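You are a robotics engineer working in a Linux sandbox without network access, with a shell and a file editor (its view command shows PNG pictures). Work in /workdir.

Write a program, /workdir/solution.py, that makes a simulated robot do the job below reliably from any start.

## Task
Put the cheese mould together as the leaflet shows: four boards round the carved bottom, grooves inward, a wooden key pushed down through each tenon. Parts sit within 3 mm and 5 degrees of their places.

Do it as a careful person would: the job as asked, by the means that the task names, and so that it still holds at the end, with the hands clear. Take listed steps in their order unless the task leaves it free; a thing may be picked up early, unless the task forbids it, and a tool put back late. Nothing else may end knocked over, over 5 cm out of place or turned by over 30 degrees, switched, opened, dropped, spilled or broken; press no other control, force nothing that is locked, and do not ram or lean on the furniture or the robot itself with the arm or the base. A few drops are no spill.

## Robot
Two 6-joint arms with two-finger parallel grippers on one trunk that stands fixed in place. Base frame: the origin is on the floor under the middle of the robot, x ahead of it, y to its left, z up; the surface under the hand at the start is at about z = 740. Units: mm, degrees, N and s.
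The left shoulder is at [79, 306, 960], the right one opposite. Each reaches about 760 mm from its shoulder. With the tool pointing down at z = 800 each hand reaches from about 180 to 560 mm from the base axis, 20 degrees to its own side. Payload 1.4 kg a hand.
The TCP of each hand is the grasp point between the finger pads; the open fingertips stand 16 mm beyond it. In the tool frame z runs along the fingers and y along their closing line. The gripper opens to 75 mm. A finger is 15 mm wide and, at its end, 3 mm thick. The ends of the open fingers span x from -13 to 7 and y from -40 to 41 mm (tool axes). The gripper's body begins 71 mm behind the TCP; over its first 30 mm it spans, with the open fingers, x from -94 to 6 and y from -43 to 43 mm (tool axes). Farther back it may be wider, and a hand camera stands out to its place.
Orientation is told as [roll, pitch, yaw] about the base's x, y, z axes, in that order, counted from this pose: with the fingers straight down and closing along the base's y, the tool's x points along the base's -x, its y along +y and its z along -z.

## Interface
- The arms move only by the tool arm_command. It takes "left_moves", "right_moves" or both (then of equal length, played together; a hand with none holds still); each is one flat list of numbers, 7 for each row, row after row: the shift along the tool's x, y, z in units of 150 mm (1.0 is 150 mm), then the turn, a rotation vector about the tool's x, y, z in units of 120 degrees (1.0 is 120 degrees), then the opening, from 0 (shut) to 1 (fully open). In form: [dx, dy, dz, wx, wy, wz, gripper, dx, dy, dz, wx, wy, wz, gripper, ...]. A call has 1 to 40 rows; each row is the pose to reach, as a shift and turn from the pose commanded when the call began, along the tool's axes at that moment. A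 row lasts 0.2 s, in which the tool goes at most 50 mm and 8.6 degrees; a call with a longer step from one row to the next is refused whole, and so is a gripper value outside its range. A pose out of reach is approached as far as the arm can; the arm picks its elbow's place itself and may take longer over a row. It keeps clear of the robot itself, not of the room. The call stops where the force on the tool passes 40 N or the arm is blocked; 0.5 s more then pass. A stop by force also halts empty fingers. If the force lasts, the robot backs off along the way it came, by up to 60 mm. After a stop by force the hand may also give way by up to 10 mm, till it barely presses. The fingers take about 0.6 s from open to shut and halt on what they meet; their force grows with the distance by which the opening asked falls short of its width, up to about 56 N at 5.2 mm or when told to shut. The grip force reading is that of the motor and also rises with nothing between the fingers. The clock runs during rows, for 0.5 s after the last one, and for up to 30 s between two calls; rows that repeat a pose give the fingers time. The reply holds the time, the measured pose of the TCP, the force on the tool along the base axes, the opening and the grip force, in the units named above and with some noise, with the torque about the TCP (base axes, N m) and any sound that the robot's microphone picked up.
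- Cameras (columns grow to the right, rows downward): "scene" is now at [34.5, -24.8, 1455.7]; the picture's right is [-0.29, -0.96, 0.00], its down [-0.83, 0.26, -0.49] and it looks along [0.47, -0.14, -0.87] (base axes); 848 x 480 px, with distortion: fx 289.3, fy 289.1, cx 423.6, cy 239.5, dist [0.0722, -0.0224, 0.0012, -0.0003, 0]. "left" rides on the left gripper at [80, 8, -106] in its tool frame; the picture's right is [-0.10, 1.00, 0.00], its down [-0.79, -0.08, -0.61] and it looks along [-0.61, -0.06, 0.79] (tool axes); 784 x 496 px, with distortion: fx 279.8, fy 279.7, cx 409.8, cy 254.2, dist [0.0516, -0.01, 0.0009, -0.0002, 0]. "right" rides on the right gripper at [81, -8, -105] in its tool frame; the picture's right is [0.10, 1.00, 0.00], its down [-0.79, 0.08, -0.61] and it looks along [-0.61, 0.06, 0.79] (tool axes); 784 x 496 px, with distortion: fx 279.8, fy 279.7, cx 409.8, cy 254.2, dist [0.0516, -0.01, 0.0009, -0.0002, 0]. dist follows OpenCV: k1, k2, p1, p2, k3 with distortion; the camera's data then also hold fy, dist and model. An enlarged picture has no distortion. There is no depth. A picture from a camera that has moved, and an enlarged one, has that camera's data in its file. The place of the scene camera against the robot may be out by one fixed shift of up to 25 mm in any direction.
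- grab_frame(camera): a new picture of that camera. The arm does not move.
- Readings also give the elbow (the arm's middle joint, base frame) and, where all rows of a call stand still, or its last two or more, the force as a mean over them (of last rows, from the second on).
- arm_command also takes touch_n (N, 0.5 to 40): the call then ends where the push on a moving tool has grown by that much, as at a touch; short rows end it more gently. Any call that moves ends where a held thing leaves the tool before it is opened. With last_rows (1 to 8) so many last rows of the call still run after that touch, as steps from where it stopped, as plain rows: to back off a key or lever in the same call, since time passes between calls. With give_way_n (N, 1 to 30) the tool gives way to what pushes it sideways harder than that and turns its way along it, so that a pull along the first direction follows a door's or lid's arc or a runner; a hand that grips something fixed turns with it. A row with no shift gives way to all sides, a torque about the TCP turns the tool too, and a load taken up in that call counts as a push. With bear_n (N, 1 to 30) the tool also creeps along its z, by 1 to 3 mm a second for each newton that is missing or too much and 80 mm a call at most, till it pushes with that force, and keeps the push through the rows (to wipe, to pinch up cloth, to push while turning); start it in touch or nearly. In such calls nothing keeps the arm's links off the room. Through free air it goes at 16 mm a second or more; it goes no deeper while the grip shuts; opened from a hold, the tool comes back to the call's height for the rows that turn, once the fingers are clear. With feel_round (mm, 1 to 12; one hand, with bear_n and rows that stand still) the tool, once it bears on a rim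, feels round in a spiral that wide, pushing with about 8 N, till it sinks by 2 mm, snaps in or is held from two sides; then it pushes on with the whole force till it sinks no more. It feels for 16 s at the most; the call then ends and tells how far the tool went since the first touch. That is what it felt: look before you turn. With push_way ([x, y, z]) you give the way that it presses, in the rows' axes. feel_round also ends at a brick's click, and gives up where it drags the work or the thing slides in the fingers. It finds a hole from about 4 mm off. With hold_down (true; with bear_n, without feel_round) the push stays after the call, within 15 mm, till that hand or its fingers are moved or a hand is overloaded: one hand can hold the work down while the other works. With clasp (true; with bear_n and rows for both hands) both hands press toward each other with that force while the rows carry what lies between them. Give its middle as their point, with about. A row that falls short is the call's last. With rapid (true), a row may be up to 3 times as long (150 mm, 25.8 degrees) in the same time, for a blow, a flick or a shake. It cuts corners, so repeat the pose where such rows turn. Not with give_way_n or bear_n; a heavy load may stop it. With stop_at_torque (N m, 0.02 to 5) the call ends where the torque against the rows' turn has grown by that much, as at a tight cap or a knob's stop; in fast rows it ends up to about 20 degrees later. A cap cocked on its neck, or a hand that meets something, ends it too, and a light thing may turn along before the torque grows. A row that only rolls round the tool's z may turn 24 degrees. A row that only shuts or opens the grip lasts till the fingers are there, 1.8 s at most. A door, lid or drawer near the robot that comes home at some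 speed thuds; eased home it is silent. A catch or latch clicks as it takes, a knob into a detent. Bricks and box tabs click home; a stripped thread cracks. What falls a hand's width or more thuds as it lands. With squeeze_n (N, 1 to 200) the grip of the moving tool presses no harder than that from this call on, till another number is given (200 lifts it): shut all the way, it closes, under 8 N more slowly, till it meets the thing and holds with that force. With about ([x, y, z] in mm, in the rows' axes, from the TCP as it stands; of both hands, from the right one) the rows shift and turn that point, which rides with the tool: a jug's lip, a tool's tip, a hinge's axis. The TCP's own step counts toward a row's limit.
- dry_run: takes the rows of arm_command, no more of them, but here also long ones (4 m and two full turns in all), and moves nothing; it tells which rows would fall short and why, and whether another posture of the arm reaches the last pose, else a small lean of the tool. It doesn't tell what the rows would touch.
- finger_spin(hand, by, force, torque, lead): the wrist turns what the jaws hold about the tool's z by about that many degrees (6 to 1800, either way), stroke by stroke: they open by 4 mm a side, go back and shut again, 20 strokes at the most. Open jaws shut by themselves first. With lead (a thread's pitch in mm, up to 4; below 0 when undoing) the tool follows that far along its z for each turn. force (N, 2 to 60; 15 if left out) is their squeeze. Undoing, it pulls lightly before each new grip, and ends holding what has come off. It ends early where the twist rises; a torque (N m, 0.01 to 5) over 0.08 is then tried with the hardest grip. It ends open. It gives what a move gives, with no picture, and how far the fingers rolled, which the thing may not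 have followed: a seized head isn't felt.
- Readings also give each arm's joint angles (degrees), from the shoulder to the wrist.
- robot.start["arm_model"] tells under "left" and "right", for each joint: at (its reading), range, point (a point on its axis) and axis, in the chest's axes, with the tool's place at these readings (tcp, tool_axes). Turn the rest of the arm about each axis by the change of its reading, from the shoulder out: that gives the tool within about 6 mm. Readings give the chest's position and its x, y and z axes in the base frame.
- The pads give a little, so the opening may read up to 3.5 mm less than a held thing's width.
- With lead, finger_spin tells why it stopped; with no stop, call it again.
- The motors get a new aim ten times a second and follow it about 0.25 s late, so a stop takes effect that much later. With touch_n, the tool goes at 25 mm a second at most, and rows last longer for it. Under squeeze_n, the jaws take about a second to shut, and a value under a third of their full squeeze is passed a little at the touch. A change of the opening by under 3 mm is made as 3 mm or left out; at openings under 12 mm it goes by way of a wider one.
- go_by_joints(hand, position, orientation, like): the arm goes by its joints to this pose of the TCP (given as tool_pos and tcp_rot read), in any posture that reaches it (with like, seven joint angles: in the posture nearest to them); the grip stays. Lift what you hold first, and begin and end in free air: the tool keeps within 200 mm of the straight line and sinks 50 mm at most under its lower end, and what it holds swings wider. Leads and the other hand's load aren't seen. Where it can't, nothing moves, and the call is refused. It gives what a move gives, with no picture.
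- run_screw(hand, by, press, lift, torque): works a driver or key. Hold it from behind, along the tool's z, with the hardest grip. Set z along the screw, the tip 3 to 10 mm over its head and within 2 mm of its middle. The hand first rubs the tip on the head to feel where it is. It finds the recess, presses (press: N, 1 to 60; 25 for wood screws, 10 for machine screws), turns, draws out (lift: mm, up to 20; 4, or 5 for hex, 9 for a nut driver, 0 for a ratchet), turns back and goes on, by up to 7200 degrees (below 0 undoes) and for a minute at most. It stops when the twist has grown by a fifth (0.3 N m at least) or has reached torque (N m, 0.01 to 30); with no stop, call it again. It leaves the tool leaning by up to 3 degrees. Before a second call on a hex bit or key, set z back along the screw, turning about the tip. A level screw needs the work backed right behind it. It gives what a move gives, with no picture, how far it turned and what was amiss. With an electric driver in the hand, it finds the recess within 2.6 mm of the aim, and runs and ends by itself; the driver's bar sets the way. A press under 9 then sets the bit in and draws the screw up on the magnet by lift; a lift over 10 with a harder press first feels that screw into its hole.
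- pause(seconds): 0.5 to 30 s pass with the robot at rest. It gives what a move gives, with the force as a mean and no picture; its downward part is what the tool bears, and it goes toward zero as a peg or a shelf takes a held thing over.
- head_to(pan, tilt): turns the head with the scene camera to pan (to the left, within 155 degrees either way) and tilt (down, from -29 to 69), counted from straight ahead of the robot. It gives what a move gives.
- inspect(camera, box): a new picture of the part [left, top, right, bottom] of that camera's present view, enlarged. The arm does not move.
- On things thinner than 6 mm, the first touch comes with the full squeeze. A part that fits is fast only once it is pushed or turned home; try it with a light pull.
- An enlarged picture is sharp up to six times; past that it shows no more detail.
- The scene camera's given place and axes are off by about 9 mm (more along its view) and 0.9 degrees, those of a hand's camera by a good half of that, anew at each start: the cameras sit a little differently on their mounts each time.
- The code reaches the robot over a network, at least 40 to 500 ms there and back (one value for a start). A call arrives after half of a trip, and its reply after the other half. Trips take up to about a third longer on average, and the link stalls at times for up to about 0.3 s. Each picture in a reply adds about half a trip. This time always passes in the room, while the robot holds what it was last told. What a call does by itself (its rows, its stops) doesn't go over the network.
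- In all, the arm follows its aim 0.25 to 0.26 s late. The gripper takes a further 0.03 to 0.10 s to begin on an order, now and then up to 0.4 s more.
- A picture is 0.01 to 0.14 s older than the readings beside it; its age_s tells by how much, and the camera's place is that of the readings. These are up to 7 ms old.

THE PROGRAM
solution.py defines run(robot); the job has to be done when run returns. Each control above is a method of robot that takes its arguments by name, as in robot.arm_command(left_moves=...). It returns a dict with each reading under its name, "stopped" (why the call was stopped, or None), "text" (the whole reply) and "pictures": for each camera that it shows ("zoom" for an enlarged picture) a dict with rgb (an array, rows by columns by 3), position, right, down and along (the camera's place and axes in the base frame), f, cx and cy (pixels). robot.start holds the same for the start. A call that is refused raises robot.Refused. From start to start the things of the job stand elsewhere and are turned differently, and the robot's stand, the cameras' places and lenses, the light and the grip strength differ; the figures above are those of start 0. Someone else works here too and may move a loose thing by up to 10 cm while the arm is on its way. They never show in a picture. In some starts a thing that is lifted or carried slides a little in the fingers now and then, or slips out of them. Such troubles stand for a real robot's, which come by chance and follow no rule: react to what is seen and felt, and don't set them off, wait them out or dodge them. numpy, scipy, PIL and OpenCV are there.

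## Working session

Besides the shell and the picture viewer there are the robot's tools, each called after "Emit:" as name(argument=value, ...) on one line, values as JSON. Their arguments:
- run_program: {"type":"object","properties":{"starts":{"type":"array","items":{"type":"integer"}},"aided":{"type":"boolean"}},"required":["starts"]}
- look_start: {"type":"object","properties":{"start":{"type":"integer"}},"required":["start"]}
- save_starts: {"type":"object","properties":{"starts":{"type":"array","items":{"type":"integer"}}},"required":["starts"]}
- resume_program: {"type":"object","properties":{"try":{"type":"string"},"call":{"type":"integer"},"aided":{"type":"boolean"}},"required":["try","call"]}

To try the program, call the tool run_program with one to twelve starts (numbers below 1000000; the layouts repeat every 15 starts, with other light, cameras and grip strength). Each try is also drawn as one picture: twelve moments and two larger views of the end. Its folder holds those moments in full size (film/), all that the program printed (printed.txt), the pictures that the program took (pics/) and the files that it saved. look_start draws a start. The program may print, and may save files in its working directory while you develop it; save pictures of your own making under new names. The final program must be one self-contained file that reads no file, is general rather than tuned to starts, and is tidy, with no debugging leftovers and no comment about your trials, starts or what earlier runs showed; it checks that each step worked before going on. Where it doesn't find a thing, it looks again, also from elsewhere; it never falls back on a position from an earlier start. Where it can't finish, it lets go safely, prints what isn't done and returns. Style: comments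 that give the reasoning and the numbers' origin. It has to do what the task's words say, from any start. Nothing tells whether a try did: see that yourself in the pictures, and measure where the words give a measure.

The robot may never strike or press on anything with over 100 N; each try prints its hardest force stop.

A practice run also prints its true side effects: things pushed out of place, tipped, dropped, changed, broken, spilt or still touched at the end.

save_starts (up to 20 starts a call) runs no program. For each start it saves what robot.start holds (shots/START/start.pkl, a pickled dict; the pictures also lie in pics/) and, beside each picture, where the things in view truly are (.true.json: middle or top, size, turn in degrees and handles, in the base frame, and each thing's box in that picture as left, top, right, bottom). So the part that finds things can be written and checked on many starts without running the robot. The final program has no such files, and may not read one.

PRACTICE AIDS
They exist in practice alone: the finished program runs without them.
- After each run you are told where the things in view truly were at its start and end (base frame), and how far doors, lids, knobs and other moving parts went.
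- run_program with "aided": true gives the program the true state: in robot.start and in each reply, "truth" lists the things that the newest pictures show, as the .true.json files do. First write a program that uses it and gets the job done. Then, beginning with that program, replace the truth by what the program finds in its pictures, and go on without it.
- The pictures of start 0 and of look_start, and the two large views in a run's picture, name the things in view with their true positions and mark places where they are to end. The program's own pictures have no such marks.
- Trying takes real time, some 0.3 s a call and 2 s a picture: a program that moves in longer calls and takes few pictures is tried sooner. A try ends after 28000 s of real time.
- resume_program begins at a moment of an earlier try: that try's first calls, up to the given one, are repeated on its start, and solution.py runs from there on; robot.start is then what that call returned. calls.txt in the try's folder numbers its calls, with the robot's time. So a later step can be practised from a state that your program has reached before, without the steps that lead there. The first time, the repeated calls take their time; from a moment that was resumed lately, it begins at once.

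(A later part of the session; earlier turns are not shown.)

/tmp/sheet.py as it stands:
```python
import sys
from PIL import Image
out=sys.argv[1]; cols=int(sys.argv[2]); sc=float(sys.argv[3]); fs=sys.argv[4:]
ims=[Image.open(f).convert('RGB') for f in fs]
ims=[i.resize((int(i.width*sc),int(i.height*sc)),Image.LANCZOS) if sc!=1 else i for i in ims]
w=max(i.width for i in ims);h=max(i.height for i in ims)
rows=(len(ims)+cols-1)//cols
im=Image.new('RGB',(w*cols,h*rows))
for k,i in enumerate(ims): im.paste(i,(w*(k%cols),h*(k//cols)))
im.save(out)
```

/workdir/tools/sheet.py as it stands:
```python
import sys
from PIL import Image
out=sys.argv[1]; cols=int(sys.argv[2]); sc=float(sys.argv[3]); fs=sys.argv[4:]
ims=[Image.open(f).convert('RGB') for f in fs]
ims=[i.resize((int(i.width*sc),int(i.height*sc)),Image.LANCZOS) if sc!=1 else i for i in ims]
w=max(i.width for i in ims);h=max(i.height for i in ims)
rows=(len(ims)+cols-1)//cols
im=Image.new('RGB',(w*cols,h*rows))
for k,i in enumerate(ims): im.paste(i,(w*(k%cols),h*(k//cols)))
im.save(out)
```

View /workdir/start0/pics/000_scene.png

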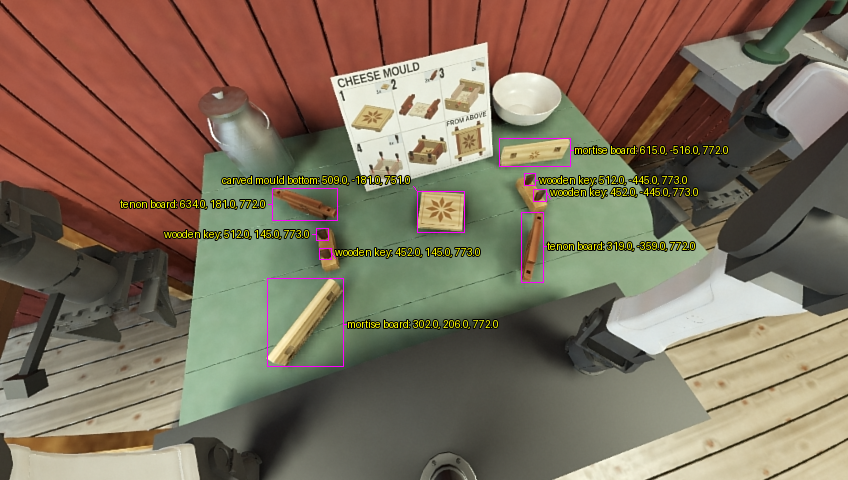

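```bash
cd /workdir; ls runs/005_start0/pics | head -80 | tr '\n' ' '; echo; ls runs/006_start0/pics | tr '\n' ' '; echo; ls shots/0 shots/0/pics; python3 - <<'E'
import json,glob
for s in range(15):
    T={}
    for f in glob.glob(f'shots/{s}/pics/*.true.json'):
        d=json.load(open(f))
        for e in (d if isinstance(d,list) else d.get('things',d)):
            T[(e['name'],tuple(e['centre']))]=e
    print(s,'; '.join(f"{k[0][:3]} {k[1][0]:.0f},{k[1][1]:.0f},{e.get('yaw')}" for k,e in sorted(T.items())))
E
```

```text
000_left.json 000_left.png 000_right.json 000_right.png 000_scene.json 000_scene.png 002_left.json 002_left.png 005_left.json 005_left.png 006_zoom.json 006_zoom.png 007_zoom.json 007_zoom.png 009_left.json 009_left.png 010_zoom.json 010_zoom.png 013_left.json 013_left.png 014_zoom.json 014_zoom.png 015_zoom.json 015_zoom.png 017_left.json 017_left.png 018_zoom.json 018_zoom.png 021_left.json 021_left.png 022_zoom.json 022_zoom.png 024_zoom.json 024_zoom.png 026_left.json 026_left.png 027_zoom.json 027_zoom.png 028_zoom.json 028_zoom.png 031_left.json 031_left.png 032_zoom.json 032_zoom.png 034_left.json 034_left.png 036_zoom.json 036_zoom.png 038_left.json 038_left.png 041_right.json 041_right.png 043_right.json 043_right.png 044_zoom.json 044_zoom.png 045_zoom.json 045_zoom.png 048_right.json 048_right.png 049_zoom.json 049_zoom.png 051_right.json 051_right.png 053_zoom.json 053_zoom.png 054_zoom.json 054_zoom.png 057_right.json 057_right.png 058_zoom.json 058_zoom.png 059_zoom.json 059_zoom.png 061_right.json 061_right.png 062_zoom.json 062_zoom.png 065_right.json 065_right.png 
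000_left.json 000_left.png 000_right.json 000_right.png 000_scene.json 000_scene.png 005_left.json 005_left.png 006_zoom.json 006_zoom.png 008_left.json 008_left.png 010_zoom.json 010_zoom.png 012_left.json 012_left.png 013_zoom.json 013_zoom.png 016_left.json 016_left.png 017_zoom.json 017_zoom.png 019_left.json 019_left.png 020_zoom.json 020_zoom.png 024_right.json 024_right.png 025_zoom.json 025_zoom.png 027_right.json 027_right.png 029_zoom.json 029_zoom.png 031_right.json 031_right.png 032_zoom.json 032_zoom.png 035_right.json 035_right.png 036_zoom.json 036_zoom.png 038_right.json 038_right.png 039_zoom.json 039_zoom.png 043_scene.json 043_scene.png 047_zoom.json 047_zoom.png 048_left.json 048_left.png 050_zoom.json 050_zoom.png 052_left.json 052_left.png 055_zoom.json 055_zoom.png 056_left.json 056_left.png 065_left.json 065_left.png 067_zoom.json 067_zoom.png 070_left.json 070_left.png 071_zoom.json 071_zoom.png 076_right.json 076_right.png 077_zoom.json 077_zoom.png 078_zoom.json 078_zoom.png 080_right.json 080_right.png 081_zoom.json 081_zoom.png 083_zoom.json 083_zoom.png 085_right.json 085_right.png 086_zoom.json 086_zoom.png 087_zoom.json 087_zoom.png 
shots/0:
pics
start.pkl

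shots/0/pics:
000_left.json
000_left.png
000_left.true.json
000_right.json
000_right.png
000_right.true.json
000_scene.json
000_scene.png
000_scene.true.json
0 car 509,-181,-113.0; mor 302,206,133.0; mor 615,-516,-99.0; ten 319,-359,143.0; ten 634,181,-130.0; woo 452,-445,-90.0; woo 452,145,-90.0; woo 512,-445,-90.0; woo 512,145,-90.0
1 car 488,-62,164.0; mor 573,249,26.0; mor 627,46,-102.0; ten 315,146,106.0; ten 446,-340,-10.0; woo 502,345,-90.0; woo 562,-245,-90.0; woo 562,345,-90.0
2 car 444,-95,167.0; mor 424,125,-156.0; mor 496,-236,8.0; ten 604,-27,-57.0; ten 610,-410,54.0; woo 502,-295,-90.0; woo 502,295,-90.0; woo 562,-295,-90.0; woo 562,295,-90.0
3 car 478,-124,144.0; mor 520,27,179.0; mor 535,-441,-171.0; ten 406,-319,-155.0; ten 607,-182,-100.0; woo 502,-495,-90.0; woo 502,95,-90.0; woo 562,-495,-90.0; woo 562,95,-90.0
4 car 479,-79,-67.0; mor 464,-342,-4.0; mor 581,298,143.0; ten 518,94,28.0; ten 560,-222,-163.0; woo 502,-395,-90.0; woo 502,195,-90.0; woo 562,-395,-90.0; woo 562,195,-90.0
5 car 468,-47,16.0; mor 374,128,-175.0; mor 668,-200,94.0; ten 335,64,-175.0; ten 594,119,-19.0; woo 452,-345,-90.0; woo 452,245,-90.0; woo 512,-345,-90.0; woo 512,245,-90.0
6 car 540,-116,-121.0; mor 411,68,-9.0; mor 534,148,-175.0; ten 537,327,-26.0; ten 622,-329,-85.0; woo 452,-345,-90.0; woo 452,245,-90.0; woo 512,-345,-90.0; woo 512,245,-90.0
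7 car 355,-2,-45.0; mor 323,199,49.0; mor 644,-300,-70.0; ten 519,-90,-123.0; ten 565,137,110.0; woo 452,-295,-90.0; woo 452,295,-90.0; woo 512,-295,-90.0; woo 512,295,-90.0
8 car 552,62,173.0; mor 458,194,-18.0; mor 467,-298,90.0; ten 570,-79,14.0; ten 630,267,-98.0; woo 502,-245,-90.0; woo 502,345,-90.0; woo 562,-245,-90.0; woo 562,345,-90.0
9 car 482,-24,-68.0; mor 507,148,-8.0; mor 651,-72,90.0; ten 343,264,73.0; ten 501,-315,162.0; woo 502,-245,-90.0; woo 502,345,-90.0; woo 562,-245,-90.0; woo 562,345,-90.0
10 car 396,53,32.0; mor 353,318,76.0; mor 488,-211,-165.0; ten 596,188,-170.0; ten 607,47,-5.0; woo 502,-295,-90.0; woo 502,295,-90.0; woo 562,-295,-90.0; woo 562,295,-90.0
11 car 362,152,-48.0; mor 540,512,-3.0; mor 585,-122,70.0; ten 405,7,160.0; ten 574,236,127.0; woo 452,-145,-90.0; woo 452,445,-90.0; woo 512,-145,-90.0; woo 512,445,-90.0
12 car 645,-39,97.0; mor 320,291,76.0; mor 323,59,-166.0; ten 515,264,6.0; ten 558,-314,-11.0; woo 502,-195,-90.0; woo 502,395,-90.0; woo 562,-195,-90.0; woo 562,395,-90.0
13 car 521,104,-52.0; mor 380,566,-144.0; mor 595,-102,117.0; ten 305,56,177.0; ten 496,368,7.0; woo 452,-145,-90.0; woo 452,445,-90.0; woo 512,-145,-90.0; woo 512,445,-90.0
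14 car 604,188,21.0; mor 383,484,11.0; mor 559,-123,4.0; ten 312,114,-13.0; ten 434,-35,160.0; woo 452,-195,-90.0; woo 452,395,-90.0; woo 512,-195,-90.0; woo 512,395,-90.0
```

```bash
cd /workdir; python3 tools/sheet.py /tmp/s.png 3 0.75 $(for s in 1 2 3 4 5 6 7 8 9 10 11 12; do echo shots/$s/pics/*scene.png; done); cat dev/measure.py | head -60
```

```text
"""Dev tool: fit part dimensions and camera poses to close-ups."""
import numpy as np, cv2, json, glob, pickle
from scipy.spatial import ConvexHull
from scipy.spatial.transform import Rotation as Rot
from PIL import Image
def T_of(p,yaw):
    T=np.eye(4);T[:3,:3]=Rot.from_euler('z',yaw,degrees=True).as_matrix();T[:3,3]=p;return T
def ex(v,c=np.zeros(3)):
    T=np.eye(4);T[:3,:3]=Rot.from_rotvec(v[3:]).as_matrix();T[:3,3]=v[:3]+c-T[:3,:3]@c;return T
def ap(T,P): return P@T[:3,:3].T+T[:3,3]
def loop(P): P=np.array(P,float); return [(a,b) for a,b in zip(P,np.roll(P,-1,0))]
def prism(A,B): return loop(A)+loop(B)+[(np.array(a,float),np.array(b,float)) for a,b in zip(A,B)]
def boxp(x0,x1,y0,y1,z0,z1): return [[x,y,z] for x in(x0,x1) for y in(y0,y1) for z in(z0,z1)]
def rect(x0,x1,y0,y1): return [(x0,y0),(x1,y0),(x1,y1),(x0,y1)]
D=dict(Lb=56,tw=8.5,tz0=30,tz1=50,cx=92,cz=3,cy=0.5,h0=74,h1=84,hw=4.5,g0=11,g1=23,gd=6,m0=55.5,m1=74.5,mz0=29,mz1=51,n0=55.5,n1=74.5,nz0=29,nz1=51,
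       pz=12,fr=54,s0=5,s1=30,s2=50,sw=8,HL=55,HW=18,HH=30,kw=9,kz=30,bs0=2,bs1=11,bs2=18,bsw=3,bsz=32,tsz=32)
def star(r0,r1,r2,w):
    out=[]
    for k in range(8):
        c,s=np.cos(k*np.pi/4),np.sin(k*np.pi/4)
        out.append([(a*c-b*s,a*s+b*c) for a,b in((r0,0),(r1,w),(r2,0),(r1,-w))])
    return out
def shapes(d):
    g=type('o',(),d); S={}
    prof=[(-9,0),(9,0),(9,g.g0),(9-g.gd,g.g0),(9-g.gd,g.g1),(9,g.g1),(9,64),(-9,64)]
    def body(L): return prism([(-L,y,z) for y,z in prof],[(L,y,z) for y,z in prof]),[boxp(-L,L,-9,9,0,g.g0),boxp(-L,L,-9,9-g.gd,0,64),boxp(-L,L,-9,9,g.g1,64)]
    e,s=body(g.Lb)
    for q in(1,-1):
        a=[(q*g.Lb,y,z) for y,z in rect(-g.tw,g.tw,g.tz0,g.tz1)]; b=[(q*g.cx,y,z) for y,z in rect(-g.tw,g.tw,g.tz0,g.tz1)]
        c=[(q*98,y,z) for y,z in rect(-g.tw+g.cy,g.tw-g.cy,g.tz0+g.cz,g.tz1-g.cz)]
        e+=loop(a)+loop(c)+list(zip(a,b))+list(zip(b,c))+loop([(q*x,y,g.tz1) for x,y in rect(g.h0,g.h1,-g.hw,g.hw)]); s.append(a+b+c)
    for p in star(g.bs0,g.bs1,g.bs2,g.bsw): e+=loop([(a,-9,g.tsz+b) for a,b in p])
    S['tenon']=e,s
    e,s=body(98)
    for q in(1,-1):
        e+=loop([(q*x,9,z) for x,z in rect(g.m0,g.m1,g.mz0,g.mz1)])+loop([(q*x,-9,z) for x,z in rect(g.n0,g.n1,g.nz0,g.nz1)])
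    for p in star(g.bs0,g.bs1,g.bs2,g.bsw): e+=loop([(a,-9,g.bsz+b) for a,b in p])
    S['mortise']=e,s
    e=prism([(x,y,g.pz) for x,y in rect(-62,62,-62,62)],[(x,y,22) for x,y in rect(-62,62,-62,62)])
    for p in star(g.s0,g.s1,g.s2,g.sw): e+=loop([(a,b,22) for a,b in p])
    S['bottom']=e,[boxp(-62,62,-62,62,g.pz,22)]
    a=[(x,y,0) for x,y in rect(-g.HL,g.HL,-g.HW,g.HW)];b=[(x,y,g.HH) for x,y,_ in a]
    S['holder']=prism(a,b),[a+b]
    a=[(x,y,g.kz) for x,y in rect(-g.kw,g.kw,-3.5,3.5)];b=[(x,y,64) for x,y in rect(-12,12,-3.5,3.5)]
    S['key']=prism(a,b),[a+b]
    return {k:(np.array([[np.array(a,float),np.array(b,float)] for a,b in e]),s) for k,(e,s) in S.items()}
class Pic:
    def __init__(s,f):
        s.f=f; j=json.load(open(f[:-4]+'.json')); s.j=j; s.rgb=np.array(Image.open(f).convert('RGB')).astype(np.float32)
        s.F=np.array([j['f'],j.get('fy',j['f'])]); s.c=np.array([j['cx'],j['cy']]); s.d=np.array(j.get('dist',[0]*5),float)
        s.T0=np.eye(4); s.T0[:3,:3]=Rot.from_matrix(np.array([j['right'],j['down'],j['along']]).T).as_matrix(); s.T0[:3,3]=j['position']
    def px(s,n):
        x,y=n[...,0],n[...,1]; r=x*x+y*y; k1,k2,p1,p2,k3=s.d; k=1+r*(k1+r*(k2+r*k3))
        return np.stack([x*k+2*p1*x*y+p2*(r+2*x*x),y*k+p1*(r+2*y*y)+2*p2*x*y],-1)*s.F+s.c
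    def get(s,n,img=None):
        u=s.px(n).astype(np.float32); return cv2.remap(s.rgb if img is None else img,u[...,0],u[...,1],cv2.INTER_LINEAR,borderMode=cv2.BORDER_REPLICATE)
def norm(Tc,P):
    q=(P-Tc[:3,3])@Tc[:3,:3]; return q[...,:2]/q[...,2:],q[...,2]
def visible(C,P,solids):
    ok=np.ones(len(P),bool)
```

View /tmp/s.png

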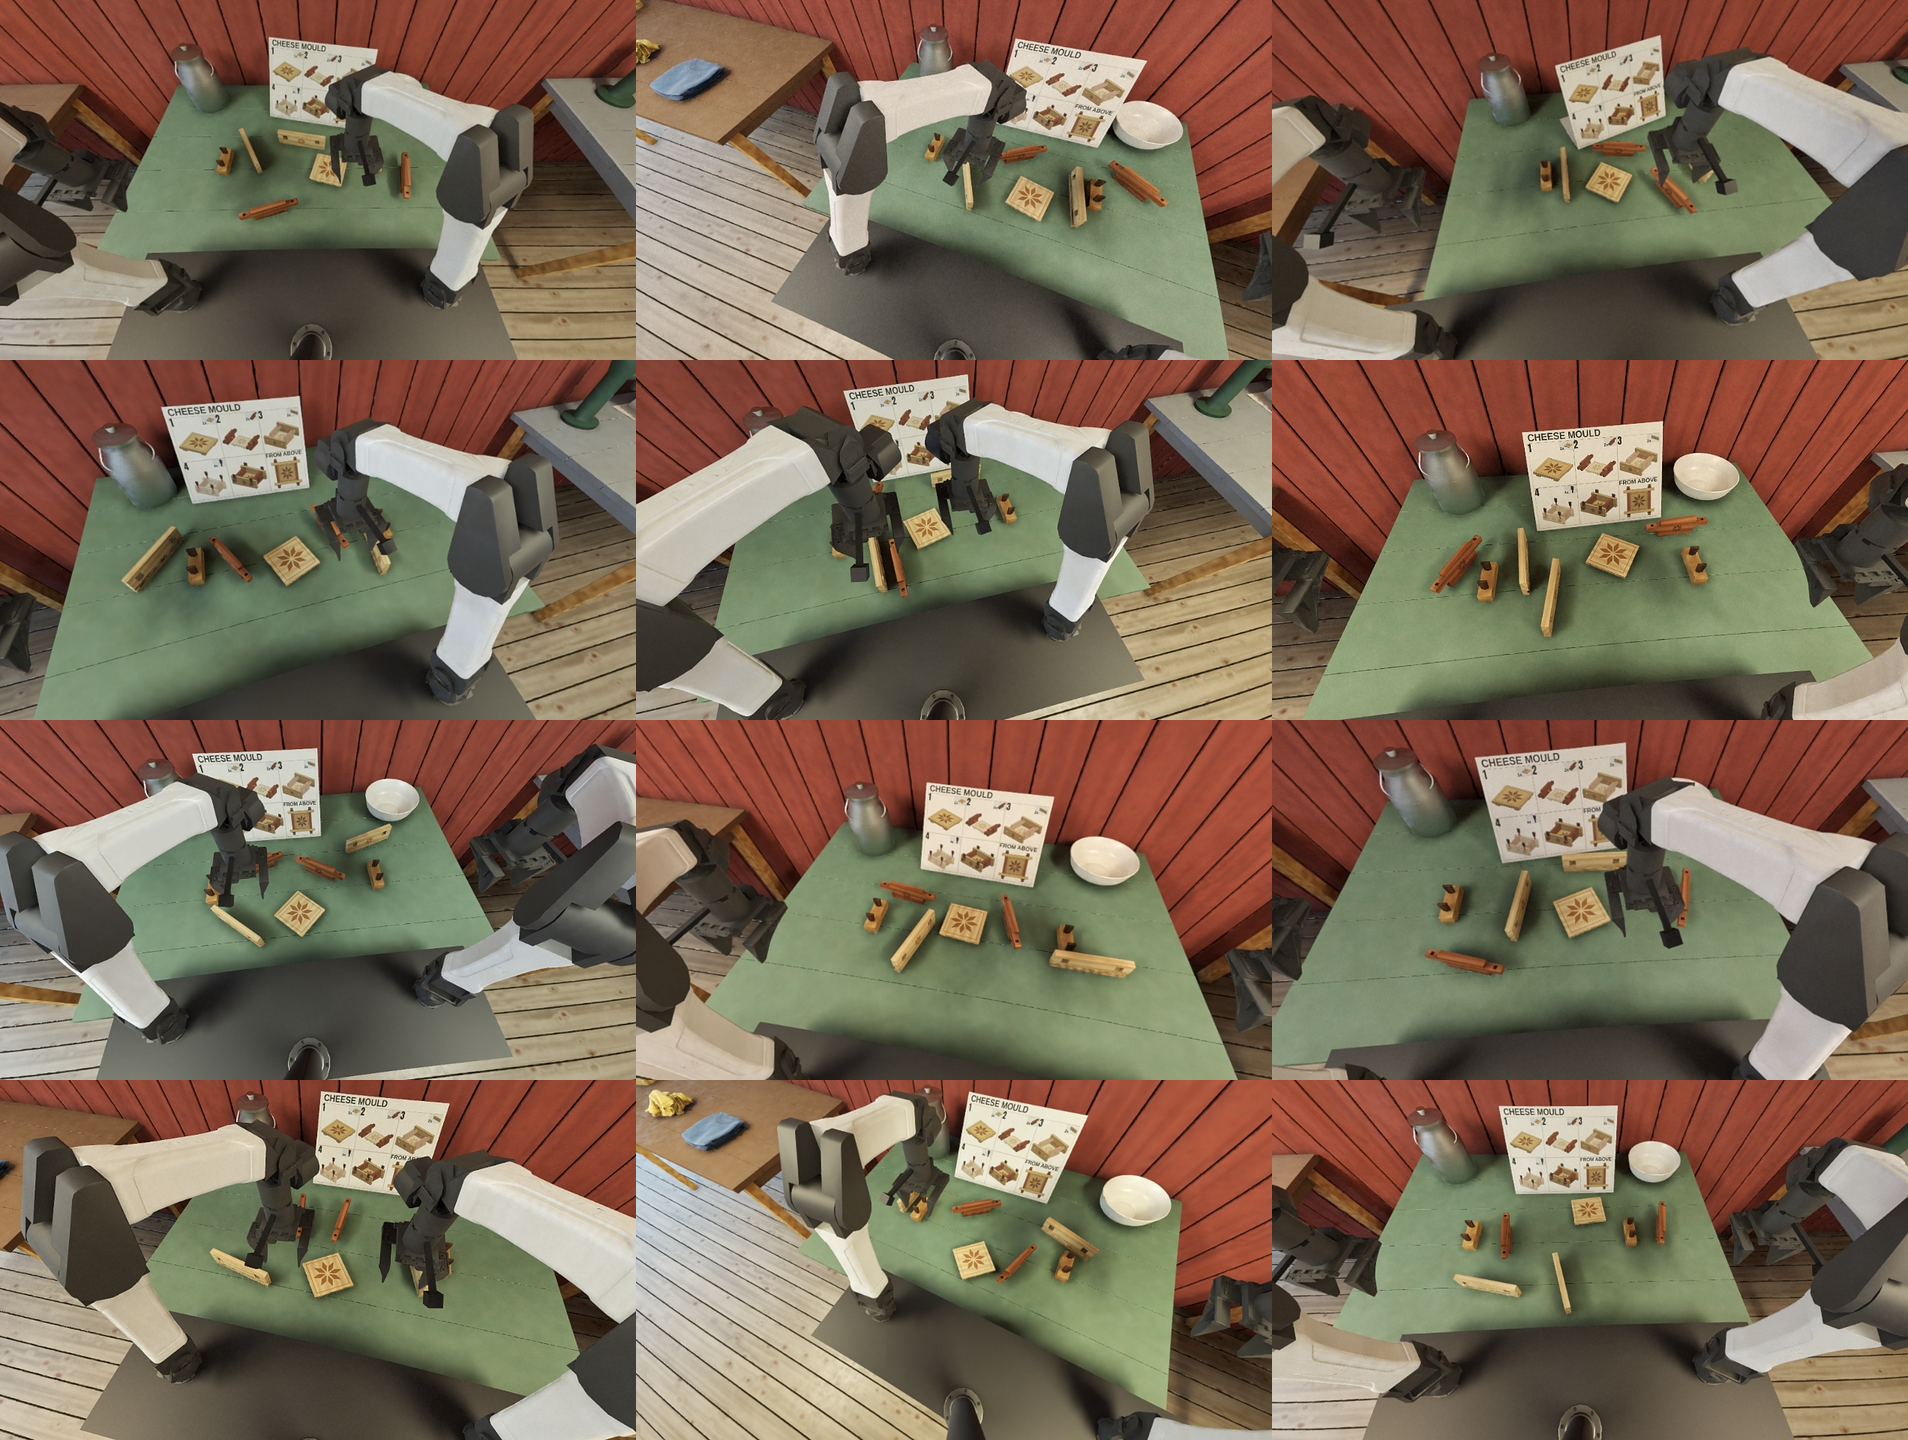

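```bash
cd /workdir; python3 tools/sheet.py /tmp/s2.png 2 1 runs/005_start0/pics/{005_left,006_zoom,013_left,014_zoom}.png runs/006_start0/pics/{070_left,071_zoom}.png; cat runs/005_start0/pics/005_left.json; echo; cat runs/005_start0/pics/006_zoom.json; python3 -c "
import pickle
s=pickle.load(open('shots/3/start.pkl','rb'))
print({k:(v if k not in('pictures','arm_model','text') else '...') for k,v in s.items()})"
```

```text
{"position": [278.4, 294.7, 956.5], "right": [0.7891, 0.6143, -0.0033], "down": [0.489, -0.6247, 0.6088], "along": [0.3719, -0.482, -0.7933], "f": 279.8, "cx": 409.8, "cy": 254.2, "fy": 279.7, "dist": [0.0516, -0.01, 0.0009, -0.0002, 0], "model": "radial", "age_s": 0.021}
{"position": [278.4, 294.7, 956.5], "right": [0.7891, 0.6143, -0.0033], "down": [0.489, -0.6248, 0.6089], "along": [0.3719, -0.482, -0.7933], "f": 998.2, "cx": 520.2, "cy": 216.1, "age_s": 0.031}{'stopped': None, 'text': '...', 't': 0.0, 'left_tool_pos': [302.4, 390.4, 964.3], 'left_tcp_rot': [0.7, 0.5, 0.0], 'left_force': [0.6, -0.2, 0.4], 'left_moment': [0.03, -0.01, 0.0], 'left_width': 74.9, 'left_gripper_force': 0.1, 'left_joint angles': [-17.2, 6.4, 0.0, 101.5, 72.4, 90.8, -17.2], 'left_elbow': [108.2, 314.8, 1222.0], 'right_tool_pos': [309.9, -241.9, 996.4], 'right_tcp_rot': [0.1, 0.7, -0.1], 'right_force': [-0.2, -0.5, 0.3], 'right_moment': [0.0, 0.02, 0.0], 'right_width': 74.9, 'right_gripper_force': 0.0, 'right_joint angles': [11.1, 6.6, 0.0, 94.0, 80.0, 89.7, 11.1], 'right_elbow': [108.9, -290.0, 1222.0], 'chest position': [0.1, 0.1, 960.1], 'chest axes': [[1.0, -0.0004, 0.0], [0.0004, 1.0, 0.0], [0.0, 0.0, 1.0]], 'head pan, tilt': [-7.8, 57.1], 'pictures': '...', 'arm_model': '...'}
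```

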